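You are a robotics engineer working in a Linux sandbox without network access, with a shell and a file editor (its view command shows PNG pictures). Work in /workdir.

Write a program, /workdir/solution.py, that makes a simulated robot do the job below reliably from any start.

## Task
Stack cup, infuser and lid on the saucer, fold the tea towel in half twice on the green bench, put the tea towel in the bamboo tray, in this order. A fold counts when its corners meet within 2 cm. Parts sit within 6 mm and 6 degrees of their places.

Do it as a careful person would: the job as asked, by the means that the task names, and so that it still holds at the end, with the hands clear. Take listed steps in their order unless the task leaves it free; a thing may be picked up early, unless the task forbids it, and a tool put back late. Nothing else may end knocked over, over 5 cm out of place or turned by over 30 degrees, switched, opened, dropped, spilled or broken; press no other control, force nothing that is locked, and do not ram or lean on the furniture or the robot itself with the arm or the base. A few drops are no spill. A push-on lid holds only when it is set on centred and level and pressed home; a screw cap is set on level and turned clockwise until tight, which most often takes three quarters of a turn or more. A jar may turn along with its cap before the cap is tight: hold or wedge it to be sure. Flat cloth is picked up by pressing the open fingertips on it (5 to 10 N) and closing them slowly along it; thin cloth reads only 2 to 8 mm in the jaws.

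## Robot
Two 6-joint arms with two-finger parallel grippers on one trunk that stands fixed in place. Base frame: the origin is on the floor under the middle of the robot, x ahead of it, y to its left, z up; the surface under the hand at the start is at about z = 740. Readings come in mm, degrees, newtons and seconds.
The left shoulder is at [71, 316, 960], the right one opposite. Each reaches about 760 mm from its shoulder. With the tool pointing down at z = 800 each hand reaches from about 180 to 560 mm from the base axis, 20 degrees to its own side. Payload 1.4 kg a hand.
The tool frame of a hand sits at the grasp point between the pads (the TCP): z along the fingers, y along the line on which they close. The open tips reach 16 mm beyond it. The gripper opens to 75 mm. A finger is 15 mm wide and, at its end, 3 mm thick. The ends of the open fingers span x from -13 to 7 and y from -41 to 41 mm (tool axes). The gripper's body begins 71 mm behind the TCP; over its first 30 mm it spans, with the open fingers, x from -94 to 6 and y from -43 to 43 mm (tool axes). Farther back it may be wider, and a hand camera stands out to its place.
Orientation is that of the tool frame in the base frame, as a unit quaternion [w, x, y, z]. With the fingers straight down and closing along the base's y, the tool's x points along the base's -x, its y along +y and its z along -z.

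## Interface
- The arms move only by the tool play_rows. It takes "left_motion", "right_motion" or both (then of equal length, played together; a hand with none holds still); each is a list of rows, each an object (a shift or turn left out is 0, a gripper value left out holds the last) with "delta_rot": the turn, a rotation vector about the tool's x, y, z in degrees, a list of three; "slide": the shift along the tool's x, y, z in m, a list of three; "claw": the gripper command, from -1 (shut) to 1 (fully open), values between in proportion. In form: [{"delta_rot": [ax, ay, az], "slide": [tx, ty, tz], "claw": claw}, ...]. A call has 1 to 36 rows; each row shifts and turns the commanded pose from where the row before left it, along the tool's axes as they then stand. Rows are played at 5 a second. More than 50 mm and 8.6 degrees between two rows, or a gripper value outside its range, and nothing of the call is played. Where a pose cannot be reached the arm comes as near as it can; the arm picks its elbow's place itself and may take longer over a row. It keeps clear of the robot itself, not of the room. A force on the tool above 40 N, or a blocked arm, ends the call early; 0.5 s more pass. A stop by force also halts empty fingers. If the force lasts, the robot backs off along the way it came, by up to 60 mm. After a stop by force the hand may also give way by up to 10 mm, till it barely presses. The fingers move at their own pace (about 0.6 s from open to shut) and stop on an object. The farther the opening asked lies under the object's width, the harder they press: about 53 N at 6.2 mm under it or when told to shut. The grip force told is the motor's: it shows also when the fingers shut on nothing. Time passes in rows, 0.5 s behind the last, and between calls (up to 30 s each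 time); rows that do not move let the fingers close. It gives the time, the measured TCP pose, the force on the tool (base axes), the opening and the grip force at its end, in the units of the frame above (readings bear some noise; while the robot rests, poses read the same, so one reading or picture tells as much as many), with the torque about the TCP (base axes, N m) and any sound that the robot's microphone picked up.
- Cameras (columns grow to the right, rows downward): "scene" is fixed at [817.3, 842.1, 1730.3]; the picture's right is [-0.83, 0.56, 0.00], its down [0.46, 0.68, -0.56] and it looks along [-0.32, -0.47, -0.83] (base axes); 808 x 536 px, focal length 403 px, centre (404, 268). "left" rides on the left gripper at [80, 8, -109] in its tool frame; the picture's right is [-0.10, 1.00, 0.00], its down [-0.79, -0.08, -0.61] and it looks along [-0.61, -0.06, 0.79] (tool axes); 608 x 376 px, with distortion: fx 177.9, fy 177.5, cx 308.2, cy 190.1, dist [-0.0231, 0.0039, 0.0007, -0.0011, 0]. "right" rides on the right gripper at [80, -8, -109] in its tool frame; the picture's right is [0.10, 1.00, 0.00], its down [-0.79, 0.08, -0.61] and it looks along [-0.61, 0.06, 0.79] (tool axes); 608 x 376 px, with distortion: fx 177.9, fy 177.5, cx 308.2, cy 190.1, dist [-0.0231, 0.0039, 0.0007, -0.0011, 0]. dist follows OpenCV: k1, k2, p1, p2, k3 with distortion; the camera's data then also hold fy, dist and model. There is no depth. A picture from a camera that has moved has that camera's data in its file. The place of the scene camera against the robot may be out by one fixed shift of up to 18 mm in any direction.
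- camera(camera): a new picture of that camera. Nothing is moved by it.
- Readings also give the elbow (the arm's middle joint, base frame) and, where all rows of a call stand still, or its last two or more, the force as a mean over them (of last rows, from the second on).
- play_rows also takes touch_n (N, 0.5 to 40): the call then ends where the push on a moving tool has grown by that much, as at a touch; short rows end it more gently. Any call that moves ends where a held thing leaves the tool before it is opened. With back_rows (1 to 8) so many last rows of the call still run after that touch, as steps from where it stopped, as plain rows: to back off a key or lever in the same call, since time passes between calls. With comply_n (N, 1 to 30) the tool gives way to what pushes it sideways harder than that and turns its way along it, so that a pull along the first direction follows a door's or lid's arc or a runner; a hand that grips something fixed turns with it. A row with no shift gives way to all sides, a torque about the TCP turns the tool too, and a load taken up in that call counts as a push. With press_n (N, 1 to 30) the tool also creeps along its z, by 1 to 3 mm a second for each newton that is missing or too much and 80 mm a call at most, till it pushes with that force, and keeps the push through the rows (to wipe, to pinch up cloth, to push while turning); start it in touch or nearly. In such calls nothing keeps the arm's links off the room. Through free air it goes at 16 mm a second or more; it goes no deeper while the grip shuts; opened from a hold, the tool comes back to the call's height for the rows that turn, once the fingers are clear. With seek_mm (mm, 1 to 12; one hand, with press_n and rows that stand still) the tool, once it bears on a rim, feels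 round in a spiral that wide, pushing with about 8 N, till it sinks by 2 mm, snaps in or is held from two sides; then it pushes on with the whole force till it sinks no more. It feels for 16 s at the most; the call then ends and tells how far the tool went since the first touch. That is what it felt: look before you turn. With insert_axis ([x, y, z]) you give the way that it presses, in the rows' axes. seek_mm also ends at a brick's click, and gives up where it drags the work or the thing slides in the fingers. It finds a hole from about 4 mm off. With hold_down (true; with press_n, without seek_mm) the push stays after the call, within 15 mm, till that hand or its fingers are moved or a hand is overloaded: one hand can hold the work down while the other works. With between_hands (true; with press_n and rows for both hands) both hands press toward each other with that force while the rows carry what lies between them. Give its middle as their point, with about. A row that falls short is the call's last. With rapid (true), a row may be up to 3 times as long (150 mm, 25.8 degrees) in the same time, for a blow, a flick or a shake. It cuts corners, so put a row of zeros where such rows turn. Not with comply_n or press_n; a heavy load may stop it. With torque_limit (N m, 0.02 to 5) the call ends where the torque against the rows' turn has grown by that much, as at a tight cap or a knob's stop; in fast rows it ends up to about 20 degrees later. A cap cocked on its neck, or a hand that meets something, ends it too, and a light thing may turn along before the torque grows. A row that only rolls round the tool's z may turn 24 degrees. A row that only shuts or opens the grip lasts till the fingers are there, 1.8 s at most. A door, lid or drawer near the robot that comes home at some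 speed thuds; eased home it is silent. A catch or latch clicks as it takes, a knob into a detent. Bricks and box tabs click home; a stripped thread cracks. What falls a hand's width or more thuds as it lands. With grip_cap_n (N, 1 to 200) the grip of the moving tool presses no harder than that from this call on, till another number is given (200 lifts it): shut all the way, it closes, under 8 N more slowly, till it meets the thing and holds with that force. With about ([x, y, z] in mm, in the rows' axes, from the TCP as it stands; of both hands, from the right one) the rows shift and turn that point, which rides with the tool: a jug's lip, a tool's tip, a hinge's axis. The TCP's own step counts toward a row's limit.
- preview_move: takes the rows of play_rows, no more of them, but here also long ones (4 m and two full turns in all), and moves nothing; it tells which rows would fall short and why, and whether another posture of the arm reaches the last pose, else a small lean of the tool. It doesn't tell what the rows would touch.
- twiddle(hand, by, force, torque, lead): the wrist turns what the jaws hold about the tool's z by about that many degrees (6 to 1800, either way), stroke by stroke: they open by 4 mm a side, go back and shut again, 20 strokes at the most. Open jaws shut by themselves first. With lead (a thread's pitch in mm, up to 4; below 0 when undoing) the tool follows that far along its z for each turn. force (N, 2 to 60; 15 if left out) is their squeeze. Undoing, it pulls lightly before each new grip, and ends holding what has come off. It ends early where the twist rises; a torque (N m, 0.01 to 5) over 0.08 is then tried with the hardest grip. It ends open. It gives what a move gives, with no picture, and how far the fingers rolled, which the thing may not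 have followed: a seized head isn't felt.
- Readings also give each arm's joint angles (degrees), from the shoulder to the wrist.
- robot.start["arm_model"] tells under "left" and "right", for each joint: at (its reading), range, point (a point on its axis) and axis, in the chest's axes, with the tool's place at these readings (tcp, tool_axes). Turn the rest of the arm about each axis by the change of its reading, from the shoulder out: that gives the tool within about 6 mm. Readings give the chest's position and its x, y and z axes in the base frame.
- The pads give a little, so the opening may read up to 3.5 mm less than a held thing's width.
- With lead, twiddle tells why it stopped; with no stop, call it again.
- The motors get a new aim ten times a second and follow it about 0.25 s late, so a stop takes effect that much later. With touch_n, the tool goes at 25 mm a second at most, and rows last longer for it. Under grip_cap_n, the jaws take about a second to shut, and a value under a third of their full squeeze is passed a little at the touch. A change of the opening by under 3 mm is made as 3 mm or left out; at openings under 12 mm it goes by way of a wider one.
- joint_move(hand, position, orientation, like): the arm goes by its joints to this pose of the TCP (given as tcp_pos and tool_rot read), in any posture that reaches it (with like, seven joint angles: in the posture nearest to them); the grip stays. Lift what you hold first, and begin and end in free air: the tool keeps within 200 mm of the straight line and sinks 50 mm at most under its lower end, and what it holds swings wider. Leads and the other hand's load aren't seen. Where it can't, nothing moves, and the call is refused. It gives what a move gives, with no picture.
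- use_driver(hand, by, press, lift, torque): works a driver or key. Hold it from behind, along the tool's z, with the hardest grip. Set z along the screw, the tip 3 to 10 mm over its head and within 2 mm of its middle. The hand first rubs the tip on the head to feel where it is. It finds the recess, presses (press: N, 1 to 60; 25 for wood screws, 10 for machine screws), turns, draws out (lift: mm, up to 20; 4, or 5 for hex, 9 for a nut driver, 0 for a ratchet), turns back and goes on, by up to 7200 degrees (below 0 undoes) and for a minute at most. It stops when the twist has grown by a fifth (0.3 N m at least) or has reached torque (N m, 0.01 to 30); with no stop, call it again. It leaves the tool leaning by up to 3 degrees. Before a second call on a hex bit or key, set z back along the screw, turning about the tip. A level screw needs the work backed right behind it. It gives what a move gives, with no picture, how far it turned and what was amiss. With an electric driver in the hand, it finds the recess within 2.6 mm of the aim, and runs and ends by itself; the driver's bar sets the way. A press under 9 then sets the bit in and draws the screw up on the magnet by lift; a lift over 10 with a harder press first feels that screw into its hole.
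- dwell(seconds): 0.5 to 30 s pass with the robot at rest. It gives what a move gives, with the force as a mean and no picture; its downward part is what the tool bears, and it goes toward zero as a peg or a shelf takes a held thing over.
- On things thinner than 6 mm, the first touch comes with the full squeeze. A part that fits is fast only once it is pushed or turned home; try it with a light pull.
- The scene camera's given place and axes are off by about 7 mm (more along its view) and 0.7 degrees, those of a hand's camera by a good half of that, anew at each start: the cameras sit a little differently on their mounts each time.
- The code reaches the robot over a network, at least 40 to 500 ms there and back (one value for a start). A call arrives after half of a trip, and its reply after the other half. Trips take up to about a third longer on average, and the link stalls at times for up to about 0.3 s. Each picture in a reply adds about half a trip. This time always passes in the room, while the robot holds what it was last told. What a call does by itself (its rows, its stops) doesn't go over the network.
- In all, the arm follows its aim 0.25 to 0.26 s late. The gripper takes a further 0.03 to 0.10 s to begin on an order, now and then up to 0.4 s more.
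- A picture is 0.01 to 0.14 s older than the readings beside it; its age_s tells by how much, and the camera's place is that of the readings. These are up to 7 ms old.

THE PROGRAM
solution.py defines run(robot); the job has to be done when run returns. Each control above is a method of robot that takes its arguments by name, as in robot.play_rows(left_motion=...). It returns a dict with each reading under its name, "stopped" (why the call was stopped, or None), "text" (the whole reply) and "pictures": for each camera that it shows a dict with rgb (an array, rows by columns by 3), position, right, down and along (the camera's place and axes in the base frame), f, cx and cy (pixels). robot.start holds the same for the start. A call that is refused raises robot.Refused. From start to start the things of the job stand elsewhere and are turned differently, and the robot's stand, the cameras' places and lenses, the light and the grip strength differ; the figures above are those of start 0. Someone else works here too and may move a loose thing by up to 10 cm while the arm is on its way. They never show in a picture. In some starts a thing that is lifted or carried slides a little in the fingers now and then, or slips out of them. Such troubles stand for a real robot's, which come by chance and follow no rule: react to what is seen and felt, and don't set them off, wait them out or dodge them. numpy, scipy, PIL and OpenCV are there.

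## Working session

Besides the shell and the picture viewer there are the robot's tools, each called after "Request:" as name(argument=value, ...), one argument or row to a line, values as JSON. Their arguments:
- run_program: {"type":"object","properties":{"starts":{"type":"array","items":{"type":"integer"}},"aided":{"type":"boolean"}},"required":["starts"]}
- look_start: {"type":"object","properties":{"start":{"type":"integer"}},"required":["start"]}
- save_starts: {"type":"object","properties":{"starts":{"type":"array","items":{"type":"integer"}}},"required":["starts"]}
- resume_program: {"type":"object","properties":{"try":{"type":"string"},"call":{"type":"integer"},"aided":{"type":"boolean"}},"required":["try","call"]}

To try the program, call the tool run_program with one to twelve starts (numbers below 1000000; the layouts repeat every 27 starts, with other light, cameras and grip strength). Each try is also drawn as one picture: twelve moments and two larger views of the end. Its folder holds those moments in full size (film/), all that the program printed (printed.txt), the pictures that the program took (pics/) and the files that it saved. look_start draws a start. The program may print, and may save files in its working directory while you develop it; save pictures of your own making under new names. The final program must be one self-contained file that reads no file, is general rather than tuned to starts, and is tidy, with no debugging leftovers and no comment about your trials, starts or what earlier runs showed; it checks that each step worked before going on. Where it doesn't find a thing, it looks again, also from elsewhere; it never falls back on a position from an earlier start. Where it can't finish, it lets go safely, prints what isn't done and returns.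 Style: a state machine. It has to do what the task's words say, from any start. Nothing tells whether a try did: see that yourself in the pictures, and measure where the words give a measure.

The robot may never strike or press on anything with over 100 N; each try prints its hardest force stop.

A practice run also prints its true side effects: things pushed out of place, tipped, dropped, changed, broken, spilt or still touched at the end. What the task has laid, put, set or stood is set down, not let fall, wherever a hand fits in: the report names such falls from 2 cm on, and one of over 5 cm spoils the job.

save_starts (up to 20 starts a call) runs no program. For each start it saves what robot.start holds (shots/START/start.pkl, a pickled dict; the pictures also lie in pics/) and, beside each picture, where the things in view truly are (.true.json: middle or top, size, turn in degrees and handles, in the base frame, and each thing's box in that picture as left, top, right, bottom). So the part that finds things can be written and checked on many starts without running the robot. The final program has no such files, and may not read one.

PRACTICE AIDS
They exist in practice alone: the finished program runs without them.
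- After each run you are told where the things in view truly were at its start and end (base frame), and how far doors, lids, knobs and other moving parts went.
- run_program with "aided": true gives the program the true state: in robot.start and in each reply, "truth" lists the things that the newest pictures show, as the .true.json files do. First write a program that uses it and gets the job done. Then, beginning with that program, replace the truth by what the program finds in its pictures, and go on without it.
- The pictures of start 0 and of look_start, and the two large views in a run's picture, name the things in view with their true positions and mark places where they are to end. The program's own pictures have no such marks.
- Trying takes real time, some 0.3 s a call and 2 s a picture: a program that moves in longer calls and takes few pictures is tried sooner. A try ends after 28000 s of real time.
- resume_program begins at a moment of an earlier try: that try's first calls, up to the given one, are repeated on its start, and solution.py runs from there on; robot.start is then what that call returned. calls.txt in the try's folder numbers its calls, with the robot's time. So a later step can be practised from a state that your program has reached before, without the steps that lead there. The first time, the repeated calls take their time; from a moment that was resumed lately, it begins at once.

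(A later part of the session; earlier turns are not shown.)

```bash
cd /workdir && cat src/e_body.py && cat dev/full.py && cat dev/x14.py
```

```text
# ---------------------------------------------------------------------------- moving and looking

ROW_TIME = 0.2
ROWS_PER_CALL = 36
JOINT_SPEED = 55.0


class Trouble(Exception):
    """A step did not go as planned."""


class Block(namedtuple("Block", "middle half rounding top")):
    """Something to keep clear of: a box with rounded sides that reaches up to a height."""

    def gaps(self, some):
        aside = norm(np.maximum(abs(some[:, :2] - self.middle[:2]) - self.half, 0)) - self.rounding
        above = some[:, 2] - self.top
        outside = np.hypot(np.maximum(aside, 0), np.maximum(above, 0))
        return outside + np.minimum(np.maximum(aside, above), 0) - some[:, 3]


BENCH_BLOCK = Block(np.zeros(2), 5000.0, 0.0, BENCH_Z)
TRUNK_BLOCKS = [Block(BEAM.mean(0), np.ptp(BEAM, axis=0)[:2] / 2, 0.0, BEAM[:, 2].max()),
                *(Block(SHOULDER[hand], 0.0, 52.0, 1000.0) for hand in HANDS)]


def room_for(hand, pose, opening, blocks, fingers=True):
    """How far the hand and its wrist keep from the trunk and from these blocks."""
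    some = balls(hand, pose, opening)[0 if fingers else 2 * len(FINGER_BALLS):TOOL_BALLS + 3]
    return min(block.gaps(some).min() for block in blocks + TRUNK_BLOCKS)


def swing(hand, start, goal, arch, count):
    """Poses on the way from start to goal by the joints, with the arm raised midway by arch."""
    q0, q1 = inverse(hand, start)[0], inverse(hand, goal)[0]
    path = []
    for t in np.linspace(0, 1, count + 1)[1:-1]:
        lift = arch * np.sin(np.pi * t) ** 0.7 * np.array([0, -1, 0, 0.5, 0, 0])
        q = np.clip(q0 + (q1 - q0) * t + lift, JOINT_LOW + 3, JOINT_HIGH - 3)
        path.append(forward(hand, q)[0])
    return path + [goal]


def claw(opening):
    return float(np.clip(2 * opening / FULL_OPENING - 1, -1, 1))


def row(start, end, opening=None):
    """The row that leads from one pose to the next."""
    step = start.inverse() @ end
    grip = {} if opening is None else {"claw": claw(opening)}
    return {"slide": (step.p / 1000).tolist(), "delta_rot": turn_of(step.R).tolist(), **grip}


def camera_pose(data):
    u, _, v = np.linalg.svd(np.c_[data["right"], data["down"], data["along"]])
    return Pose(np.array(data["position"], float), u @ v)


class Body:
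    """Both arms and all cameras, spoken to in the corrected frame."""

    def __init__(self, robot):
        self.robot, self.state = robot, robot.start
        self.chroma = {}
        pictures = robot.start["pictures"]
        scene = Picture(pictures["scene"], camera_pose(pictures["scene"]))
        scene.hide_beam()
        self.calibration = Calibration(find_bench(scene))
        for name in ("scene",) + HANDS:
            self.develop(name, pictures[name])

    def read(self, hand):
        w, x, y, z = self.state[hand + "_tool_rot"]
        return Pose(np.array(self.state[hand + "_tcp_pos"], float),
                    Rotation.from_quat([x, y, z, w]).as_matrix())

    def pose(self, hand):
        return self.calibration.true_pose(hand, self.read(hand))

    def opening(self, hand):
        return self.state[hand + "_width"]

    def reaches(self, hand, pose, spare=17.0):
        return in_reach(hand, pose, spare - 25) and in_reach(
            hand, self.calibration.read_pose(hand, pose), spare)

    def look(self, name):
        return self.develop(name, self.robot.camera(camera=name)["pictures"][name])

    def develop(self, name, data):
        """Make a Picture of a camera's data, and learn from it where that camera is."""
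        calibration, read = self.calibration, camera_pose(data)
        if name != "scene":
            read = Pose(self.read(name).p, read.R @ CAMERA_MOUNT[name].R.T)
        pose = calibration.camera(name, read)(calibration.x[calibration.PART[name]])
        picture = Picture(data, pose, self.chroma.get(name))
        self.chroma[name] = picture.bench_chroma
        if name != "scene":
            if self.opening(name) > FULL_OPENING - 2 and not calibration.knows_mount(name):
                calibration.fit_fingers(name, picture, self.opening(name))
            picture.hide_hand(calibration.mount(name), self.opening(name))
        picture.hide_beam()
        for hand in HANDS:
            if hand != name:
                picture.hide_balls(balls(hand, self.pose(hand), self.opening(hand)))
        calibration.fit_bench(name, read, picture)
        if name != "scene" and calibration.belied_by(picture):
            note("forget", name)
            calibration.forget(name)
            calibration.fit_bench(name, read, picture)
        return picture

    def play(self, rows, **options):
        """Play rows of equal length for one hand or both. Returns why they stopped early."""
        for first in range(0, len(next(iter(rows.values()))), ROWS_PER_CALL):
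            motions = {hand + "_motion": some[first:first + ROWS_PER_CALL]
                       for hand, some in rows.items()}
            self.state = self.robot.play_rows(**motions, **options)
            if self.state["stopped"]:
                return self.state["stopped"]
            if "out of reach" in self.state["text"]:
                return "out of reach"
        return None

    def rest(self, seconds):
        self.state = self.robot.dwell(seconds=seconds)

    def reads(self, paths):
        """The paths as the arms would read them, each from where its hand stands."""
        return {hand: [self.read(hand)] + [self.calibration.read_pose(hand, pose) for pose in path]
                for hand, path in paths.items()}

    def can(self, paths):
        """Whether the robot would get through these waypoints without meeting itself."""
        motions = {hand + "_motion": [row(a, b) for a, b in zip(poses, poses[1:])]
                   for hand, poses in self.reads(paths).items()}
        return "fall short" not in self.robot.preview_move(**motions)["text"]

    def move(self, paths, speed=200.0, spin=38.0, opening=None, **options):
        """Lead the hands through their waypoints, in step with each other."""
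        reads = self.reads(paths)
        twists = {hand: np.array([a.twist_to(b) for a, b in zip(poses, poses[1:])])
                  for hand, poses in reads.items()}
        seconds = 1e-3
        for hand, poses in reads.items():
            joints = np.diff([inverse(hand, pose)[0] for pose in poses], axis=0)
            seconds = np.maximum(seconds, np.max([norm(twists[hand][:, :3]) / speed,
                                                  norm(twists[hand][:, 3:]) / spin,
                                                  abs(joints).max(1) / JOINT_SPEED], axis=0))
        clock = np.r_[0, np.cumsum(seconds)]
        ticks = np.linspace(0, clock[-1], 1 + int(np.ceil(clock[-1] / ROW_TIME)))
        progress = np.interp(ticks, clock, np.arange(len(clock)))
        legs = np.minimum(progress.astype(int), len(seconds) - 1)
        rows = {}
        for hand, poses in reads.items():
            steps = [poses[k].nudged((t - k) * twists[hand][k]) for t, k in zip(progress, legs)]
            rows[hand] = [row(a, b, opening) for a, b in zip(steps, steps[1:])]
        return self.play(rows, **options)

    def lead(self, paths, **options):
        """Move, and take it for trouble if the arms are stopped or fall far short."""
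        stopped = self.move(paths, **options)
        short = max(norm(self.pose(hand).p - path[-1].p) for hand, path in paths.items())
        if self.state["stopped"] or stopped and short > 25:
            raise Trouble(f"the arm stopped ({stopped})")

    def settle(self, goals, tolerance=1.0, tries=3):
        """Work off what sag and friction have left between the hands and their goals."""
        for _ in range(tries):
            off = {hand: [goal] for hand, goal in goals.items()
                   if norm(self.pose(hand).p - goal.p) > tolerance}
            if not off or self.move(off, speed=60.0):
                return

    def way_for(self, goals, blocks):
        """Swings to these goals, in an arch as high as it has to be; None if there is none."""
        for arch in (0, 6, 12, 20, 30, 42):
            paths = {hand: swing(hand, self.pose(hand), goal, arch, 12)
                     for hand, goal in goals.items()}
            rooms = [[room_for(hand, pose, self.opening(hand), blocks + [BENCH_BLOCK])
                      for pose in [self.pose(hand)] + path] for hand, path in paths.items()]
            clear = all(min(room) >= min(25, room[0] - 2, room[-1] - 2) for room in rooms)
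            if clear and self.can(paths):
                return paths
        return None

    def travel(self, goals, blocks, opening=None):
        """Swing empty hands to their goals: together if they can, else one after the other."""
        for hands in [list(goals)] + [[hand] for hand in goals if len(goals) > 1]:
            paths = self.way_for({hand: goals[hand] for hand in hands}, blocks)
            if paths:
                self.lead(paths, opening=opening)
                rest = {hand: goal for hand, goal in goals.items() if hand not in hands}
                return rest and self.travel(rest, blocks, opening)
        raise Trouble("no free way for the arm")

    def step(self, shifts, speed=150.0):
        """Shift the hands, drawing them in where an arm would else come to be stretched out."""
        paths = {}
        for hand, shift in shifts.items():
            pose = self.pose(hand).shifted(shift)
            beyond = inverse(hand, self.calibration.read_pose(hand, pose))[1] + 10
            paths[hand] = [pose.shifted(-max(0, beyond) * towards(bearing(hand, pose.p)))]
        return self.move(paths, speed)

    def withdraw(self, hands=HANDS):
        """Take the hands up and to their own sides."""
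        for aside, up in ((0, 45), (50, 70)) if hands else ():
            self.step({hand: [0, aside * SIDE[hand], up] for hand in hands})

    def grip(self, hands, opening, pace=12.0, **options):
        """Open or shut the fingers by so many mm a row."""
        for _ in range(5):
            count = max(2, int(max(abs(self.opening(hand) - opening) for hand in hands) / pace))
            rows = {hand: [{"claw": claw(width), "delta_rot": [0, 0, 0.02 * (-1) ** k]} for k, width
                           in enumerate(np.linspace(self.opening(hand), opening, count + 1)[1:])]
                    + [{}] * 2 for hand in hands}
            if not self.play(rows, **options):
                return
import sys;sys.path.insert(0,'/workdir/dev')
from core import *
import core,hooks,traceback,os
from rec import Rec
def run(robot):
    r=Rec(robot);hooks.CTX.update(rec=r,peek=['scene'] if robot.start.get('truth') else None,mute=True);job=Job(r);b=r.body=job.body;s=job.stacker;r.cap=520
    hooks.CTX['objects']=[job.body,job.stacker,job.folder]
    try:
        n=int(os.getcwd().split('start')[-1]);A=eval(open('/workdir/dev/variants.txt').read());V={**A.get('all',{}),**A.get(n,{})}
        print('VARIANT',V.pop('name',''));hooks.CTX['stop']=V.pop('STOP',None);cloth=V.pop('CLOTH',0);r.cap=V.pop('CAP',520)
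        for k,v in V.items(): assert hasattr(core,k),k;setattr(core,k,v)
        if cloth:
            from tutil import shot,true_foot,NAMES
            T=shot(n%27)[1]
            for n,k in NAMES.items(): s.where[getattr(core,k)]=upright(b.calibration.bench.apply(true_foot(T,n)-T['green bench']['top']))
            s.handle=T['infuser cup']['yaw'];s.stacked=4;job.done.add(STACKING)
            job.look_out(*LOOKOUTS[1]);job.run(job.find_towel)
        else: job.run(job.find_parts)
    except TimeoutError: print('CAP')
    except Exception: traceback.print_exc(file=sys.stdout)
    r.save()
from xr import *
from x13 import show
ARC0=((-70,45),(-20,60),(30,60),(80,50),(129,32),(154,12))
def tow(b,f,arc=ARC0,lean=0,speed=80,peeks=0,dx=0,open_=36,first=(4,16),cams=(),**k):
    for a,v in k.items(): setattr(core,a,v)
    hand='right'
    if f.grasps is None:
        if dx:
            face=Outline.facing
            Outline.facing=lambda s,w:(lambda e,o:(e+[dx,0,0],o))(*face(s,w))
        f.bite();show('bitten')
    start,(wall,way)=tips(f.grasps[hand]),f.tray.side(0,1);ax=np.cross(UP,way)
    R=rot_z(heading(way)-heading(f.crease))@f.grasps[hand].R
    st=[(start+first[0]*way,first[1],lean)]+[(wall+a[0]*way,a[1],a[2] if len(a)>2 else lean) for a in arc]
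    path=[f.reaching(hand,p,h,turn(l*ax)@R,ax) for p,h,l in st]
    print('start',I((start-wall)@way),'leans',I([np.degrees(np.arcsin(-p.R[:,2]@way)) for p in path]))
    for leg in ([[p] for p in path] if peeks else (path[:3],path[3:])):
        b.lead({hand:leg},speed=speed)
        if peeks: show(f'{I((tips(b.pose(hand))-wall)@way)}',*cams)
    b.grip([hand],open_,12.);b.step({hand:-50*b.pose(hand).R[:,2]},120);b.step({hand:70*UP});show('end','right')
def staged(b,f,stops=(50,38,26,14,0),gain=1.,rest=0,dx=0,hi=None,**k):
    for a in list(k):
        if a.isupper(): setattr(core,a,k.pop(a))
    hand='right';B=core.BITE
    edge,out=f.towel.facing(f.crease)
    inner,R=edge-B*out,f.touching(hand,edge,heading(out)+90,0).R
    b.travel({hand:f.bite_pose(inner,out,R,B+16).shifted(70*UP)},f.blocks(),B+16)
    inner=f.towel.fit([b.look(hand)],'cloth',5.,4.).facing(out)[0]-B*out+[dx,0,0]
    pressing=f.press({hand:f.bite_pose(inner,out,R,B+16).shifted(2*UP)},core.BITE_PRESS)
    def lag():
        o=tips(f.bite_pose(inner,out,R,max(b.opening(hand),6)))-tips(b.pose(hand));s=b.state
        print(f"w{s['right_width']} lag {-o@out:.1f} x {o[0]:.1f} z {-o[2]:.1f} F{s['right_wrist_force']} M{s['right_moment'][0]} t{s['t']}");return o*[1,1,0]
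    o=lag();w=b.opening(hand)
    for stop in stops:
        widths=np.linspace(w,stop,1+max(2,int((w-stop)/4)));w=stop
        poses=[f.bite_pose(inner,out,R,max(x,6)) for x in widths];poses[0]=poses[0].shifted(-gain*(o@out)*out)
        b.play({hand:list(map(row,poses,poses[1:],widths[1:]))+[{}]*(2 if stop==0 else rest)},**pressing);o=lag()
    f.grasps,f.crease={hand:on_tips(inner,0,R)},out;show('bitten')
    tow(b,f,**k)
```

```bash
cd /workdir && cat /tmp/cs.py; cat /tmp/ends.py; ls runs/150_start214; python3 /tmp/cs.py 155 146 144; python3 /tmp/bl.py 144 146
```

```text
import sys,glob,re,numpy as np
for d in sorted(sum([glob.glob(f'/workdir/runs/{r}_start*') for r in sys.argv[1:]],[])):
    try: L=open(d+'/notes.txt').read().split('\n')
    except: continue
    P=open(d+'/printed.txt').read();v=re.search(r'VARIANT ?(.*)',P)
    out=[];prev=None
    for l in L:
        m=re.search(r'GAP ([\d.]+) (\S+) at (\S+) top (\S+)',l)
        if m and ('!FOUND' in l or '!END' in l or 'BITTEN' in l):
            tag=l.split()[2];C=np.array(eval(m[2]))
            if tag=='!FOUND' and prev=='!END': out.append('mid '+l.split()[4]+l.split()[7]+l.split()[8]);continue
            prev=tag
            if tag=='!BITTEN': out.append('w'+l.split()[3]);continue
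            out.append(f"{m[1]:>4} x{C[:,0].tolist()} y{C[:,1].tolist()}".replace(', ',',')+(f' z{m[4][:3]}' if tag=='!END' else ''))
        elif 'BITTEN' in l: out.append('w'+l.split()[3])
        elif 'towed' in l: out.append(l.split()[3])
        elif ' tray ' in l: tray=l.split()[3]
    if out: print(d.split('/')[-1].replace('_start','_'),v[1] if v else '',' | '.join(out),tray)
import sys,glob,json;sys.path.insert(0,'/workdir/dev')
from tutil import *
import core
ims=[]
for d in sorted(sum([glob.glob(f'/workdir/runs/{r}_start*') for r in sys.argv[1:]],[])):
    f=sorted(glob.glob(d+'/pics/*_right.png'))[-1];im=cv2.imread(f)[...,::-1][::-1,::-1]
    im=im[150:340,250:440]
    im=np.ascontiguousarray(np.clip(cv2.resize(im,None,fx=1.35,fy=1.35,interpolation=cv2.INTER_CUBIC)*1.2,0,255).astype(np.uint8));cv2.putText(im,d.split('start')[-1],(5,14),0,.5,(255,255,0),1);ims.append(im)
grid(ims,6)
calls.txt
film
film.png
pics
printed.txt
solution.py
144_162 {} 13.4 x[-7,4,3,0] y[3,3,-4,-2] | 13.2 x[-4,-3,5,2] y[-7,4,3,0] | w8.90 | 14.6 x[-2,-4,4,3] y[0,-8,4,3] z774 [448,-320]
144_166 {} 14.7 x[-8,1,4,3] y[4,2,-4,-2] | 15.3 x[-4,-3,5,3] y[-8,2,4,3] | w3.20 | 11.9 x[-5,-1,4,2] y[-1,-5,4,3] z777 [393,-569]
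144_170 {} 11.2 x[-6,2,3,2] y[4,1,-2,-2] | 12.0 x[-3,-1,3,2] y[-7,2,3,1] | w4.30 |  9.4 x[-5,0,3,2] y[3,0,-2,-1] z781 [388,-421]
144_171 {} 12.0 x[-5,-1,4,1] y[4,-1,-2,-1] | 11.2 x[-3,0,3,1] y[-5,0,4,1] | w4.10 | 13.9 x[-6,2,5,0] y[5,-1,-3,0] z776 [346,-371]
144_172 {} 19.3 x[-13,4,6,3] y[0,2,-3,0] | 18.7 x[-2,-2,3,0] y[-12,5,5,2] | w4.00 | 13.0 x[4,-8,1,3] y[-1,-1,0,1] z782 [446,-370]
144_175 {} 43.4 x[-15,11,4,0] y[25,-1,-14,-9] | 43.9 x[-26,2,15,9] y[-14,10,4,0] [443,-420]
144_181 {} 18.1 x[-12,3,5,3] y[3,2,-3,-1] | 18.4 x[-3,-2,4,1] y[-12,3,5,3] | w3.60 | 10.2 x[-4,-5,6,3] y[1,1,-1,0] z777 [396,-417]
144_183 {} 18.9 x[-12,2,6,4] y[3,4,-4,-2] | 18.5 x[-4,-3,5,3] y[-11,2,5,3] | w7.30 |  9.7 x[-2,-4,4,2] y[-5,2,2,2] z763 [440,-473]
144_185 {} 17.8 x[-9,2,5,3] y[5,2,-6,-1] | 17.1 x[-4,-3,6,0] y[-9,1,5,3] | w3.40 | 12.9 x[-3,-3,5,1] y[-6,-2,4,4] z779 [497,-524]
144_188 {} 14.5 x[-9,1,5,3] y[3,2,-3,-2] | 15.0 x[-2,-3,3,2] y[-9,2,5,2] | w4.30 | 12.2 x[-6,-1,6,1] y[0,-4,0,3] z777 [339,-468]
146_54  19.2 x[-13,3,6,5] y[0,3,-2,0] | 19.5 x[-1,-3,3,1] y[-13,4,6,4] | w6.60 | 3.30 | 3.30 | 10.7 x[1,-5,3,0] y[-6,2,3,2] z765 | mid [455,-330]d[232,198]w[168,154] [449,-319]
146_55  13.2 x[-7,2,3,1] y[4,3,-4,-3] | 12.6 x[-3,-3,4,2] y[-7,4,3,1] | w4.00 | 3.70 | 3.70 | 11.8 x[-6,-2,5,3] y[1,1,-2,-1] z781 | mid [345,-436]d[233,228]w[147,147] [340,-422]
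146_57  w5.20 | 5.20 | 5.20 [392,-368]
146_58  15.1 x[-9,0,5,4] y[3,2,-4,0] | 14.7 x[-3,-1,5,0] y[-8,1,4,4] | w9.00 | 8.80 | 9.00 | 19.9 x[-4,-2,4,1] y[0,-13,6,6] z766 | mid [398,-575]d[234,237]w[123,139] [392,-569]
146_60  18.4 x[-11,3,5,4] y[4,2,-5,-1] | 17.8 x[-5,-2,6,1] y[-10,4,4,3] | w3.90 | 3.40 | 3.40 | 11.0 x[0,-5,5,1] y[-3,-1,3,2] z766 | mid [403,-430]d[226,238]w[149,139] [400,-422]
146_64  16.7 x[-9,0,5,4] y[4,1,-5,1] | 15.8 x[-4,-1,5,0] y[-8,0,5,4] | w6.30 | 3.30 | 3.30 |  9.2 x[-1,-2,4,0] y[-5,1,2,3] z773 | mid [459,-374]d[196,182]w[143,141] [444,-367]
146_67  14.5 x[-6,0,4,2] y[5,0,-4,-1] | 13.9 x[-4,0,4,1] y[-6,0,4,2] | w4.40 | 4.20 | 4.20 | 11.8 x[-6,0,5,1] y[2,-2,-1,1] z782 | mid [451,-429]d[235,226]w[169,149] [442,-420]
146_69  17.6 x[-7,2,2,2] y[9,1,-6,-3] | 15.9 x[-8,-1,6,4] y[-6,2,2,2] | w7.40 | 3.10 | 3.10 | 15.0 x[-5,-5,5,5] y[-5,-1,6,0] z777 | mid [339,-429]d[223,224]w[156,132] [344,-416]
146_72  13.8 x[-6,1,4,1] y[6,-3,-4,0] | 13.1 x[-5,2,3,-1] y[-6,1,4,1] | w4.00 | 4.00 | 4.00 | 12.4 x[-3,1,3,0] y[6,-4,-1,-1] z780 | mid [399,-488]d[228,234]w[150,142] [395,-470]
146_76  14.9 x[-9,1,5,2] y[2,2,-3,-1] | 14.1 x[-3,-1,3,2] y[-8,2,4,2] | w6.70 | 4.20 | 4.30 |  9.9 x[1,-4,2,2] y[-6,2,2,1] z762 | mid [378,-385]d[232,228]w[174,162] [382,-378]
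146_78  14.7 x[-7,1,4,2] y[5,2,-4,-4] | 14.7 x[-4,-3,4,4] y[-7,1,4,2] | w3.80 | 3.50 | 3.50 | 11.6 x[0,-6,2,4] y[1,-2,-1,3] z782 | mid [448,-481]d[205,230]w[167,164] [447,-472]
155_300 b55 15.3 x[-7,0,5,1] y[5,0,-4,-2] | 14.5 x[-6,0,4,3] y[-6,1,4,1] | w4.20 | 3.60 | 3.70 | 18.2 x[-6,3,2,0] y[3,-13,5,4] z772 | mid [392,-375]d[228,229]w[141,138] [397,-369]
155_301 b59 18.1 x[-10,3,7,0] y[3,3,-3,-3] | 16.6 x[-2,-4,2,3] y[-9,3,7,0] | w3.60 | 3.40 | 3.40 | 18.7 x[-6,-1,7,-1] y[0,-6,2,4] z784 | mid [381,-587]d[195,224]w[140,167] [391,-568]
155_302 b64 14.7 x[-7,-1,5,2] y[6,-1,-3,-2] | 13.9 x[-5,1,3,1] y[-6,0,5,2] | w3.60 | 3.40 | 3.40 | 11.8 x[-7,1,4,1] y[2,-2,-1,0] z776 | mid [448,-345]d[206,231]w[140,188] [448,-322]
155_303 b55 16.2 x[-9,0,5,3] y[4,1,-4,0] | 14.9 x[-3,-1,4,0] y[-9,0,5,3] | w3.90 | 3.10 | 3.10 | 14.3 x[-2,-4,5,1] y[-2,-6,4,4] z768 | mid [404,-430]d[228,238]w[143,159] [398,-420]
155_304 b59 17.8 x[-11,2,5,5] y[1,2,-4,0] | 18.1 x[-2,-2,4,0] y[-11,2,5,4] | w8.30 | 3.70 | 3.70 | 21.9 x[-2,-2,4,1] y[-3,-13,8,8] z768 | mid [382,-337]d[223,229]w[165,167] [384,-325]
155_305 b64 18.9 x[-12,1,6,5] y[3,2,-4,0] | 18.5 x[-2,-3,4,0] y[-12,2,5,4] | w8.50 | 8.10 | 8.10 | 14.6 x[-1,-3,4,0] y[-3,-7,5,6] z784 | mid [397,-432]d[239,231]w[147,148] [390,-421]
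155_306 b55 12.7 x[-5,1,4,1] y[5,1,-3,-3] | 12.0 x[-4,-2,3,2] y[-5,1,3,1] | w3.80 | 3.80 | 3.80 | 10.9 x[-6,-2,5,4] y[2,0,-1,-1] z776 | mid [354,-386]d[235,233]w[153,149] [349,-372]
155_307 b59 15.0 x[-7,0,4,2] y[5,0,-4,0] | 14.9 x[-5,0,5,0] y[-7,1,4,3] | w4.20 | 3.50 | 3.50 |  9.7 x[-3,-2,4,0] y[-3,-3,3,2] z764 | mid [436,-391]d[219,226]w[169,182] [441,-372]
155_308 b64 17.3 x[-9,2,5,2] y[5,0,-4,0] | 15.6 x[-4,-1,4,0] y[-9,2,5,2] | w8.00 | 6.60 | 6.60 | 15.3 x[-6,-1,6,1] y[6,-2,-3,-2] z772 | mid [345,-435]d[231,231]w[163,159] [344,-423]
155_309 b55 16.7 x[-8,0,5,3] y[5,1,-5,-1] | 15.6 x[-4,-1,4,1] y[-8,0,5,2] | w4.20 | 4.00 | 4.20 | 47.9 x[-31,11,16,3] y[4,-9,-5,11] z775 | mid [384,-480]d[225,240]w[154,166] [383,-463]
155_310 b59 16.7 x[-8,0,5,3] y[6,0,-4,-1] | 15.9 x[-6,0,4,1] y[-7,0,5,3] | w4.70 | 3.40 | 3.60 | 20.9 x[-5,-1,5,2] y[2,-14,6,5] z766 | mid [438,-430]d[228,230]w[136,149] [437,-421]
155_311 b64 16.2 x[-9,1,5,3] y[4,1,-4,-2] | 16.2 x[-4,-1,4,2] y[-8,1,5,2] | w4.40 | 3.60 | 3.60 | 15.1 x[-4,1,3,1] y[0,-9,6,3] z780 | mid [437,-381]d[228,229]w[151,151] [441,-375]
144_start162 4.4s w8.9 lag  12.5 dz  1.8 dx -4.1 tilt  -2 M0 -0.42 F [2.8, -7.0, 13.1] dx[2, -1, -1, 1] dy[7, -12, 1, 3]
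144_start166 4.8s w3.2 lag  -0.4 dz  0.1 dx -3.9 tilt  -0 M0 -0.36 F [0.8, -3.8, 13.6] dx[-1, 2, -1, -1] dy[7, -7, 0, 0]
144_start170 9.2s w4.3 lag  -0.2 dz  1.5 dx -5.8 tilt  -0 M0 -0.48 F [-0.9, -2.9, 14.2] dx[-2, 1, 0, 0] dy[10, -2, -5, -2]
144_start171 9.3s w4.1 lag  -0.2 dz  1.9 dx -5.6 tilt  -2 M0 -0.41 F [-0.5, -3.8, 11.9] dx[-3, 2, 2, -1] dy[10, -1, -7, -1]
144_start172 4.4s w4.0 lag  -0.3 dz -0.7 dx -2.4 tilt   1 M0 -0.42 F [-1.0, -2.6, 12.8] dx[6, -6, -2, 3] dy[11, -6, -5, -1]
144_start181 4.5s w3.6 lag  -0.8 dz -1.4 dx -5.0 tilt   1 M0 -0.42 F [-1.3, -2.1, 11.8] dx[-1, -3, 2, 2] dy[13, -2, -6, -3]
144_start183 9.2s w7.3 lag  -1.5 dz -0.4 dx -5.6 tilt   2 M0 -0.37 F [-1.1, -3.7, 12.9] dx[2, -1, -1, -1] dy[6, 0, -3, -1]
144_start185 5.0s w3.4 lag  -0.4 dz  1.2 dx -3.5 tilt  -5 M0 -0.31 F [-0.2, -3.1, 11.1] dx[1, 0, -1, 1] dy[3, -3, -1, 1]
144_start188 8.9s w4.3 lag  -0.4 dz -0.3 dx -4.0 tilt   1 M0 -0.41 F [0.0, -3.2, 13.3] dx[-4, 2, 3, -1] dy[9, -6, -5, 1]
146_start54  4.4s w6.6 lag  -1.1 dz  4.1 dx -4.9 tilt  -2 M0 -0.36 F [-0.8, -3.6, 12.5] dx[2, -2, 0, -1] dy[7, -2, -3, -2]
146_start55  4.7s w4.0 lag   0.6 dz  3.0 dx -6.9 tilt   1 M0 -0.47 F [-2.2, -3.1, 12.2] dx[-3, 1, 1, 1] dy[8, -3, -5, -2]
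146_start57  4.3s w5.2 lag  20.6 dz -1.0 dx -3.5 tilt  -0 M0 -0.45 F [2.5, -8.0, 12.3] 
146_start58  4.2s w9.0 lag  10.1 dz  0.3 dx -1.8 tilt   0 M0 -0.35 F [0.0, -5.7, 12.6] dx[-1, -1, -1, 1] dy[8, -14, 2, 2]
146_start60  4.3s w3.9 lag  -2.5 dz  1.9 dx -1.4 tilt  -0 M0 -0.45 F [-2.5, -3.3, 11.7] dx[5, -3, -1, 0] dy[7, -5, -1, -1]
146_start64  4.4s w6.3 lag  -2.8 dz  2.2 dx -4.0 tilt   0 M0 -0.38 F [0.3, -3.1, 12.8] dx[3, -1, -1, 0] dy[3, 1, -3, -1]
146_start67  9.0s w4.4 lag   1.0 dz  2.1 dx -3.8 tilt   2 M0 -0.34 F [-0.3, -2.9, 13.9] dx[-2, 0, 1, 0] dy[8, -2, -5, -1]
146_start69  4.2s w7.4 lag   9.5 dz -1.4 dx -3.7 tilt  -5 M0 -0.39 F [-1.8, -4.8, 11.7] dx[3, -4, -1, 1] dy[1, -3, 4, -2]
146_start72  4.5s w4.0 lag   0.2 dz -1.6 dx -2.9 tilt  -0 M0 -0.36 F [-0.9, -3.8, 14.9] dx[2, -1, 0, 1] dy[12, -5, -5, -2]
146_start76  4.3s w6.7 lag  -0.2 dz  6.9 dx -5.0 tilt   4 M0 -0.41 F [0.8, -3.9, 12.7] dx[4, -3, -1, 0] dy[2, 0, -2, -1]
146_start78  4.2s w3.8 lag   0.1 dz  1.2 dx -0.9 tilt  -4 M0 -0.38 F [-1.3, -2.8, 12.8] dx[4, -3, -2, 0] dy[8, -3, -5, 1]
```

```bash
cd /workdir && grep -n "def level" -A22 dev/x4.py; cat dev/hooks.py | head -60
```

```text
119:def level(b,P,pr,Wd,free,n=8,tol=.45):
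120-    """lean pressed hands until both fingers bear; returns log"""
121-    log=[];H={k:0. for k in P};prev={k:0 for k in P};step={k:.5 for k in P}
122-    for _ in range(n):
123-        rows={};m={}
124-        for k,p in P.items():
125-            out=unit(p.R[:,1]*[1,1,0]);ax=np.cross(UP,out)
126-            m[k]=(np.dot(b.state[k+'_moment'],ax)-free[k]-.015*np.dot(b.state[k+'_wrist_force'],out))/(max(6,b.state[k+'_wrist_force'][2])*(Wd+3)/2000)
127-            if m[k]*prev[k]<0: step[k]*=.6
128-            prev[k]=m[k];d=step[k]*np.sign(m[k])*(abs(m[k])>tol);H[k]+=d
129-            rows[k]=[{'delta_rot':(np.degrees(d/Wd)*ax@p.R).tolist()}]+[{}]*2
130-        log.append('/'.join(f'{x:.1f}' for x in m.values()))
131-        if max(map(abs,m.values()))<=tol: break
132-        b.play(rows,**pr)
133-    return ' '.join(log)+' h '+'/'.join(f'{x:.1f}' for x in H.values())
134-def pb(b,f,trials,away=True):
135-    h='left';o=f.towel
136-    if away: b.move({'right':[b.pose('right').shifted(np.array([-40,-130,60.]))]})
137-    for k in trials:
138-        F,pace,tilt,Wd,bal,ino=[k.get(*a) for a in(('F',14),('pace',10),('tilt',22),('W',48),('bal',1),('ino',35))]
139-        C0=peek('before');c=(C0[[0,1]].mean(0)+C0[[2,3]].mean(0))/2;a=unit(C0[2]-C0[3])
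140-        P={h:on_tips(c-ino*np.cross(UP,a)+k.get('dx',0)*a,0,pointing_down(heading(a)-90,tilt))};ax=np.cross(UP,unit(P[h].R[:,1]*[1,1,0]))
141-        b.move(direct(raised(P,30)),opening=Wd);free={h:np.dot(b.state[h+'_moment'],ax)};pr=f.press(P,F);lg=level(b,P,pr,Wd,free,8 if bal else 1,.45 if bal else 9)
"""Development only: notes and truth."""
import numpy as np
CTX={}
def truth_corners(r):
    t=g=None
    for p in r.pics[::-1][:3]:
        T=p.get('truth')
        if not T: continue
        T={a['name']:a for a in (T['things'] if isinstance(T,dict) else T)}
        t=t or T.get('tea towel');g=g or T.get('green bench')
    if g: CTX['top']=np.array(g['top'],float)
    if t and 'top' in CTX: return r.body.calibration.bench.apply(np.array(t['own_corners'])-CTX['top']),t
    return None,None
def I(a): return str(np.round(np.asarray(a,float)).astype(int).tolist()).replace(' ','')
def fmt(a):
    if isinstance(a,(float,np.floating)): return f'{a:.2f}'
    if hasattr(a,'corners'): return f'{I(a.middle[:2])} yaw {a.yaw:.1f} d{I(a.depths)} w{I(a.widths)}'
    if isinstance(a,(np.ndarray,list,tuple)):
        try: return str(np.round(np.asarray(a,float),1).tolist()).replace(' ','')
        except Exception: return str(a)
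    return str(a)
def state(r,o=None):
    C,t=truth_corners(r)
    if C is None: return ''
    n=np.linalg.norm;gap=max(n(a-b) for a in C for b in C)
    if gap<120: s=f'GAP {gap:.1f} {I((C-C.mean(0)))} at {I(C.mean(0))}'
    elif n(C[0]-C[3])<120:
        e=C[2]-C[3]+C[1]-C[0];a=np.arctan2(e[1],e[0]);R=np.array([[np.cos(a),-np.sin(a),0],[np.sin(a),np.cos(a),0],[0,0,1]])
        s=f'HALF {I((C[0]-C[3])@R)} {I((C[1]-C[2])@R)} yaw {np.degrees(a):.1f} at {I(C[[3,2]])}'
    elif o is not None: s=f'err {I((o.corners-C)[:,:2])}'
    else: s=I(C)
    return f" || {s} top {t['top_z']}"
def pack(o):
    f=lambda k:('part',k.name) if hasattr(k,'seat') else k
    return {k:({f(a):b for a,b in v.items()} if isinstance(v,dict) else v) for k,v in vars(o).items() if k not in('body','stacker','folder','robot')}
def note(*a):
    r=CTX.get('rec');tag=str(a[0])
    if r is not None: r.tag=tag.lstrip('!')
    if r is not None and 'objects' in CTX:
        import copy;b,*rest=CTX['objects']
        r.states[len(r.log)]=copy.deepcopy((b.calibration.x,b.calibration.P,b.chroma,[pack(o) for o in rest]),{id(p):p for p in CTX.get('keep',())})
    if CTX.get('quiet'): return
    if r is None: return print(*map(fmt,a))
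    line=' '.join([f"[{len(r.log)} {r.last['t']:.0f}]",*map(fmt,a)])
    if tag[0]=='!' and CTX.get('peek'):
        for c in CTX.get('also',{}).get(r.tag,[])+CTX['peek']: r.camera(camera=c)
        line+=state(r) if r.tag!='station' else ' '+str(np.round(truth_corners(r)[0],1).tolist()).replace(' ','')
    elif tag in('towel','PINCHED'): line+=state(r,a[-1])
    open('notes.txt','a').write(line+'\n')
    if tag=='!FOUND' and a[1]==CTX.get('stop'): raise TimeoutError
    if tag.isupper() and not CTX.get('mute'): print(line if tag!='PINCHED' else ' '.join(line.split()[:5]))
```

```bash
cd /workdir && python3 /tmp/ends.py 155 && grep -n "TRAY" src/*.py | head; grep -n "tray\b" runs/155_start309/notes.txt | tail -3; tail -22 runs/155_start309/notes.txt | cut -c1-220
```

```text
src/d_outlines.py:7:TRAY_HEIGHT = 30.0
src/g_towel.py:94:        return self.stacker.blocks() + [Block(self.tray.middle, half, 0.0, BENCH_Z + TRAY_HEIGHT)]
src/g_towel.py:110:        tray = Outline.find(pictures, self.body.calibration.bench, "wood", TRAY_HEIGHT)
src/g_towel.py:134:        if not self.tray.stays(pictures, TRAY_HEIGHT):
src/g_towel.py:292:        self.tray.hide(picture, TRAY_HEIGHT)
src/g_towel.py:299:        self.tray.hide(picture, TRAY_HEIGHT)
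src/g_towel.py:323:        body.move({hand: [on_tips(tips(body.pose(hand)), TRAY_HEIGHT + 5, body.pose(hand).R)]
163:[300 300] tray [382,-463] yaw 0.2 d[298,299] w[222,222]
177:[325 326] tray [383,-463] yaw 0.2 d[298,298] w[222,223]
180:[326 326] state check_tray
[283 278] turn 90.65 0 0 50 20 [382.6,-192.7,740.0]
[288 284] towel [410,-47] yaw 0.5 d[166,161] w[230,227] || GAP 16.7 [[-8,5,-2],[0,1,3],[5,-5,1],[3,-1,-1]] at [487,-157,743] top 756.0
[292 289] pressed [-0.8,-0.7,1.1] [-0.1,0.2,-0.5]
[295 297] state find_towel
[300 300] tray [382,-463] yaw 0.2 d[298,299] w[222,222]
[300 300] towel [385,-193] yaw -0.3 d[228,230] w[160,164] || GAP 15.6 [[-4,-8,-2],[-1,0,3],[4,5,1],[1,2,-1]] at [495,-121,743] top 755.0
[300 300] !FOUND 2 [385,-193] yaw -0.3 d[228,230] w[160,164] || GAP 15.6 [[-4,-8,-2],[-1,0,3],[4,5,1],[1,2,-1]] at [495,-121,743] top 755.0
[301 300] state check_towel
[301 300] lined 77.76 -3.05 -91.08
[301 300] state move_towel
[306 303] towel [384,-193] yaw -0.1 d[228,235] w[164,166] || GAP 15.6 [[-4,-8,-2],[-1,0,3],[4,5,1],[1,2,-1]] at [495,-121,743] top 755.0
[306 303] bite at [384.6,-220.5,740.0] [-0.0,-1.0,0.0]
[310 308] pressed [0.1,-0.1,-3.7]
[311 313] !BITTEN 4.20 -0.38 || GAP 14.5 [[-5,-6,-2],[-1,0,3],[5,4,1],[2,2,-1]] at [502,-138,743] top 783.0
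[313 316] !towed 4.00 || GAP 11.8 [[-5,-4,-2],[0,-2,3],[5,2,0],[1,5,0]] at [495,-247,743] top 827.0
[315 320] !towed 4.20 || GAP 48.3 [[-31,5,-1],[11,-11,1],[17,-6,-1],[3,11,0]] at [487,-405,747] top 802.0
[319 324] !END || GAP 47.9 [[-31,4,-1],[11,-9,1],[16,-5,-1],[3,11,0]] at [488,-403,747] top 775.0
[320 324] state find_towel
[325 326] tray [383,-463] yaw 0.2 d[298,298] w[222,223]
[325 326] towel [384,-480] yaw 1.4 d[225,240] w[154,166] || GAP 47.9 [[-31,4,-1],[11,-9,1],[16,-5,-1],[3,11,0]] at [488,-403,747] top 775.0
[325 326] !FOUND 2 [384,-480] yaw 1.4 d[225,240] w[154,166] || GAP 47.9 [[-31,4,-1],[11,-9,1],[16,-5,-1],[3,11,0]] at [488,-403,747] top 775.0
[326 326] state check_tray
```

View /tmp/a.png

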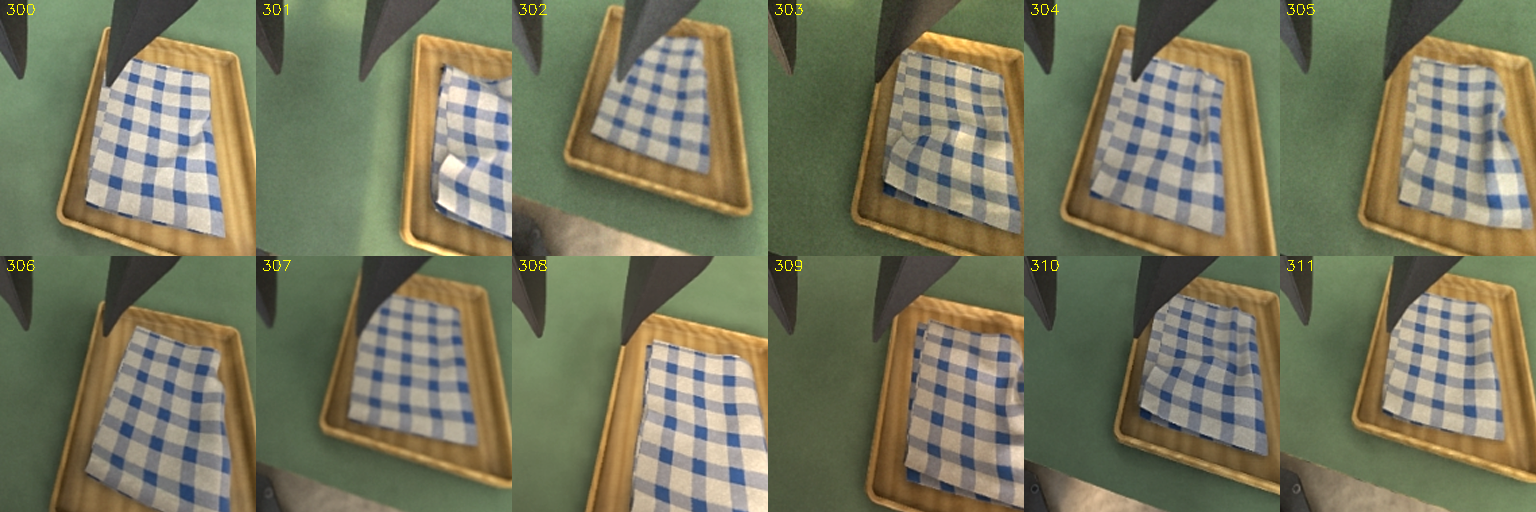

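```bash
cd /workdir && for d in runs/155_start* runs/146_start* runs/144_start*; do echo -n "${d##*/} "; grep -E "bite at|BITTEN|towed|!END" $d/notes.txt | grep -v "bite at" | sed -E 's/^\[[0-9 ]+\] //; s/\|\| GAP//; s/top.*//' | tr '\n' '|' | cut -c1-330; grep -B1 "bite at" $d/notes.txt | grep -o "GAP.*at \S*" | tail -1; done 2>/dev/null | head -40
```

```text
155_start300 !BITTEN 4.20 -0.48  14.5 [[-6,-6,-2],[-1,-1,3],[4,4,1],[2,2,-1]] at [512,-38,743] |!towed 3.60  14.5 [[-6,-5,-2],[-1,-4,2],[4,6,0],[3,3,0]] at [508,-128,744] |!towed 3.70  18.2 [[-6,3,-3],[3,-13,2],[2,5,1],[0,4,-1]] at [500,-279,749] |!END  18.2 [[-6,3,-3],[3,-13,2],[2,5,1],[0,4,-1]] at [500,-279,749] |
GAP 14.5 [[-6,-6,-2],[0,1,3],[4,4,1],[3,1,-1]] at [510,-39,743]
155_start301 !BITTEN 3.60 -2.07  15.8 [[-3,-7,-2],[-4,2,2],[4,7,0],[4,-1,0]] at [512,-170,743] |!towed 3.40  15.2 [[-1,-7,-2],[-9,3,2],[6,5,1],[5,-1,0]] at [510,-366,743] |!towed 3.40  18.5 [[-5,0,-6],[0,-8,10],[4,3,-2],[0,4,-4]] at [488,-505,754] |!END  18.7 [[-6,0,-6],[-1,-6,10],[7,2,0],[-1,4,-4]] at [491,-504,752] |
GAP 16.6 [[-2,-9,-2],[-4,3,2],[2,7,0],[3,0,-1]] at [508,-157,743]
155_start302 !BITTEN 3.60 -0.64  12.4 [[-6,-4,-2],[1,-2,3],[3,3,1],[1,2,-1]] at [563,-2,743] |!towed 3.40  11.8 [[-6,-4,-2],[1,-1,2],[4,2,0],[2,3,-2]] at [578,-117,742] |!towed 3.40  12.1 [[-6,3,-2],[0,-1,2],[4,-1,1],[1,0,-1]] at [569,-263,748] |!END  11.8 [[-7,2,-2],[1,-2,2],[4,-1,1],[1,0,-1]] at [569,-261,748] |
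GAP 13.9 [[-5,-6,-2],[1,0,2],[3,5,0],[1,2,0]] at [559,14,744]
155_start303 !BITTEN 3.90 -4.71  15.3 [[-4,-8,-2],[-3,0,3],[5,4,1],[1,4,-1]] at [516,-98,743] |!towed 3.10  14.7 [[-2,-7,-2],[-5,-3,3],[6,5,1],[2,4,-1]] at [518,-193,743] |!towed 3.10  13.6 [[-2,-2,-2],[-4,-7,2],[5,4,0],[2,5,0]] at [512,-345,748] |!END  14.3 [[-2,-2,-2],[-4,-6,2],[5,4,0],[1,4,0]] at [512,-344,748] |
GAP 14.9 [[-3,-9,-2],[-1,0,3],[4,5,0],[0,3,-1]] at [506,-86,743]
155_start304 !BITTEN 8.30 9.05  16.7 [[-2,-8,-2],[-3,-6,3],[5,7,0],[1,7,-2]] at [499,-8,743] |!towed 3.70  20.8 [[-2,-7,-2],[-4,-10,3],[5,9,0],[1,8,-2]] at [500,-85,743] |!towed 3.70  23.2 [[-2,-3,-2],[-3,-13,2],[4,8,0],[1,8,0]] at [493,-244,748] |!END  21.9 [[-2,-3,-2],[-2,-13,2],[4,8,0],[1,8,0]] at [493,-244,748] |
GAP 18.1 [[-2,-11,-2],[-2,2,2],[4,5,0],[0,4,-2]] at [499,3,742]
155_start305 !BITTEN 8.50 11.36  18.1 [[-1,-11,-2],[-3,-1,2],[4,7,0],[0,5,-2]] at [503,-90,742] |!towed 8.10  16.3 [[-1,-9,-2],[-3,-4,3],[4,6,0],[0,6,-2]] at [505,-191,743] |!towed 8.10  15.4 [[-1,-3,-2],[-3,-8,2],[4,5,0],[0,6,0]] at [500,-350,748] |!END  14.6 [[-1,-3,-2],[-3,-7,2],[4,5,0],[0,6,0]] at [500,-349,748] |
GAP 18.5 [[-2,-12,-2],[-3,2,2],[4,5,0],[0,4,-2]] at [508,-85,742]
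155_start306 !BITTEN 3.80 -3.79  11.0 [[-5,-3,-3],[-1,1,2],[4,2,1],[3,1,-1]] at [494,-53,744] |!towed 3.80  10.5 [[-5,-3,-2],[-1,1,2],[4,2,0],[3,0,-2]] at [482,-181,742] |!towed 3.80  11.2 [[-6,2,-2],[-2,-1,3],[5,-1,1],[4,0,-1]] at [472,-330,748] |!END  10.9 [[-6,2,-2],[-2,0,2],[5,-1,0],[4,-1,0]] at [473,-328,748] |
GAP 12.0 [[-4,-5,-3],[-2,1,2],[3,3,1],[2,1,-1]] at [490,-41,744]
155_start307 !BITTEN 4.20 -2.96  14.9 [[-4,-6,-2],[-2,-3,4],[6,5,0],[1,3,-2]] at [553,-35,742] |!towed 3.50  14.4 [[-4,-5,-2],[-3,-3,3],[6,5,0],[1,3,-2]] at [544,-128,743] |!towed 3.50  8.7 [[-2,-2,-2],[-2,-3,3],[4,3,1],[0,3,-1]] at [540,-283,748] |!END  9.7 [[-3,-3,-2],[-2,-3,3],[4,3,1],[0,2,-1]] at [541,-283,748] |
GAP 14.9 [[-5,-7,-1],[0,1,3],[5,4,0],[0,3,-1]] at [552,-38,742]
155_start308 !BITTEN 8.00 -0.80  15.9 [[-4,-8,-2],[-2,2,3],[5,4,1],[0,1,-1]] at [483,-91,743] |!towed 6.60  9.7 [[-2,-5,-2],[-2,2,2],[3,2,0],[0,0,0]] at [459,-218,744] |!towed 6.60  15.3 [[-6,6,-2],[-1,-2,2],[6,-3,0],[1,-2,0]] at [450,-356,748] |!END  15.3 [[-6,6,-2],[-1,-2,2],[6,-3,0],[1,-2,0]] at [451,-356,748] |
GAP 15.6 [[-4,-9,-2],[-1,2,3],[4,5,1],[0,2,-1]] at [485,-93,743]
155_start309 !BITTEN 4.20 -0.38  14.5 [[-5,-6,-2],[-1,0,3],[5,4,1],[2,2,-1]] at [502,-138,743] |!towed 4.00  11.8 [[-5,-4,-2],[0,-2,3],[5,2,0],[1,5,0]] at [495,-247,743] |!towed 4.20  48.3 [[-31,5,-1],[11,-11,1],[17,-6,-1],[3,11,0]] at [487,-405,747] |!END  47.9 [[-31,4,-1],[11,-9,1],[16,-5,-1],[3,11,0]] at [488,-403,747] |
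GAP 15.6 [[-4,-8,-2],[-1,0,3],[4,5,1],[1,2,-1]] at [495,-121,743]
155_start310 !BITTEN 4.70 -4.02  15.8 [[-6,-4,-2],[-1,-6,3],[5,6,1],[2,4,-1]] at [555,-90,743] |!towed 3.40  20.7 [[-6,-2,-2],[-3,-11,2],[6,8,0],[3,6,0]] at [554,-194,744] |!towed 3.60  21.2 [[-5,3,-3],[-2,-14,2],[5,6,1],[2,6,-1]] at [549,-346,749] |!END  20.9 [[-5,2,-3],[-1,-14,2],[5,6,1],[2,5,-1]] at [549,-345,749] |
GAP 15.9 [[-6,-7,-2],[0,0,3],[4,5,1],[1,3,-1]] at [549,-87,743]
155_start311 !BITTEN 4.40 -2.53  15.7 [[-6,-7,-2],[-1,1,2],[4,4,0],[2,2,-1]] at [560,-57,743] |!towed 3.60  17.1 [[-4,-9,-2],[-2,1,2],[4,6,0],[2,2,-1]] at [548,-144,743] |!towed 3.60  14.2 [[-4,0,-2],[1,-9,2],[3,5,0],[1,3,0]] at [544,-295,748] |!END  15.1 [[-4,0,-3],[1,-9,2],[3,6,1],[1,3,-1]] at [544,-294,749] |
GAP 16.2 [[-4,-8,-2],[-1,1,2],[4,5,0],[2,2,-1]] at [554,-42,743]
146_start54 !BITTEN 6.60  19.5 [[-1,-13,-2],[-4,3,2],[3,6,0],[1,4,-2]] at [552,21,742] |towed 3.30|towed 3.30|!END  10.7 [[1,-6,-2],[-5,2,2],[3,3,0],[0,2,0]] at [558,-235,748] |
GAP 19.5 [[-1,-13,-2],[-3,4,2],[3,6,0],[1,4,-2]] at [556,17,742]
146_start55 !BITTEN 4.00  13.1 [[-5,-6,-2],[-2,3,2],[4,3,0],[2,1,0]] at [490,-105,744] |towed 3.70|towed 3.70|!END  11.8 [[-6,1,-2],[-2,1,2],[5,-2,0],[3,-1,0]] at [462,-369,748] |
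GAP 12.6 [[-3,-7,-2],[-3,4,2],[4,3,0],[2,1,0]] at [485,-91,744]
146_start57 !BITTEN 5.20 || HALF [69,-96,0] [-74,-90,1] yaw 77.8 at [[407,-108,741],[441,36,741]] |towed 5.20|towed 5.20|!END || [[509,-294,746],[509,-297,748],[397,-186,741],[382,-254,741]] |
146_start58 !BITTEN 9.00  14.7 [[-3,-8,-2],[-2,-1,3],[5,4,1],[1,4,-1]] at [505,-167,743] |towed 8.80|towed 9.00|!END  19.9 [[-4,0,-3],[-2,-13,2],[4,6,1],[1,6,-1]] at [508,-475,749] |
GAP 14.7 [[-3,-8,-2],[-1,1,3],[5,4,1],[0,4,-1]] at [506,-158,743]
146_start60 !BITTEN 3.90  17.5 [[-4,-11,-1],[-3,2,2],[5,5,0],[1,4,-1]] at [499,-83,742] |towed 3.40|towed 3.40|!END  11.0 [[0,-3,-2],[-5,-1,3],[5,3,1],[1,2,-1]] at [503,-333,748] |
GAP 17.8 [[-5,-10,-1],[-2,4,2],[6,4,0],[1,3,-1]] at [511,-93,742]
146_start64 !BITTEN 6.30  15.8 [[-4,-8,-1],[-1,0,3],[5,5,0],[0,4,-1]] at [551,-38,742] |towed 3.30|towed 3.30|!END  9.2 [[-1,-5,-2],[-2,1,2],[4,2,0],[0,3,-2]] at [548,-278,748] |
GAP 15.8 [[-4,-8,-1],[-1,0,3],[5,5,0],[0,4,-1]] at [550,-36,742]
146_start67 !BITTEN 4.40  13.9 [[-6,-5,-2],[0,-2,3],[5,3,1],[1,3,-1]] at [564,-103,743] |towed 4.20|towed 4.20|!END  11.8 [[-6,2,-2],[0,-2,2],[5,-1,0],[1,1,0]] at [566,-372,748] |
GAP 13.9 [[-4,-6,-2],[0,0,3],[4,4,1],[1,2,-1]] at [558,-87,743]
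146_start69 !BITTEN 7.40  16.3 [[-9,-5,-2],[-1,1,3],[6,2,0],[3,2,-1]] at [489,-98,743] |towed 3.10|towed 3.10|!END  15.0 [[-5,-5,-2],[-5,-1,2],[5,6,0],[5,0,-1]] at [446,-335,748] |
GAP 15.9 [[-8,-6,-2],[-1,2,3],[6,2,1],[4,2,-1]] at [491,-83,743]
146_start72 !BITTEN 4.00  12.4 [[-5,-6,-2],[2,1,2],[3,4,0],[0,1,0]] at [501,-139,744] |towed 4.00|towed 4.00|!END  12.4 [[-3,6,-2],[1,-4,3],[3,-1,1],[0,-1,-1]] at [501,-395,748] |
```

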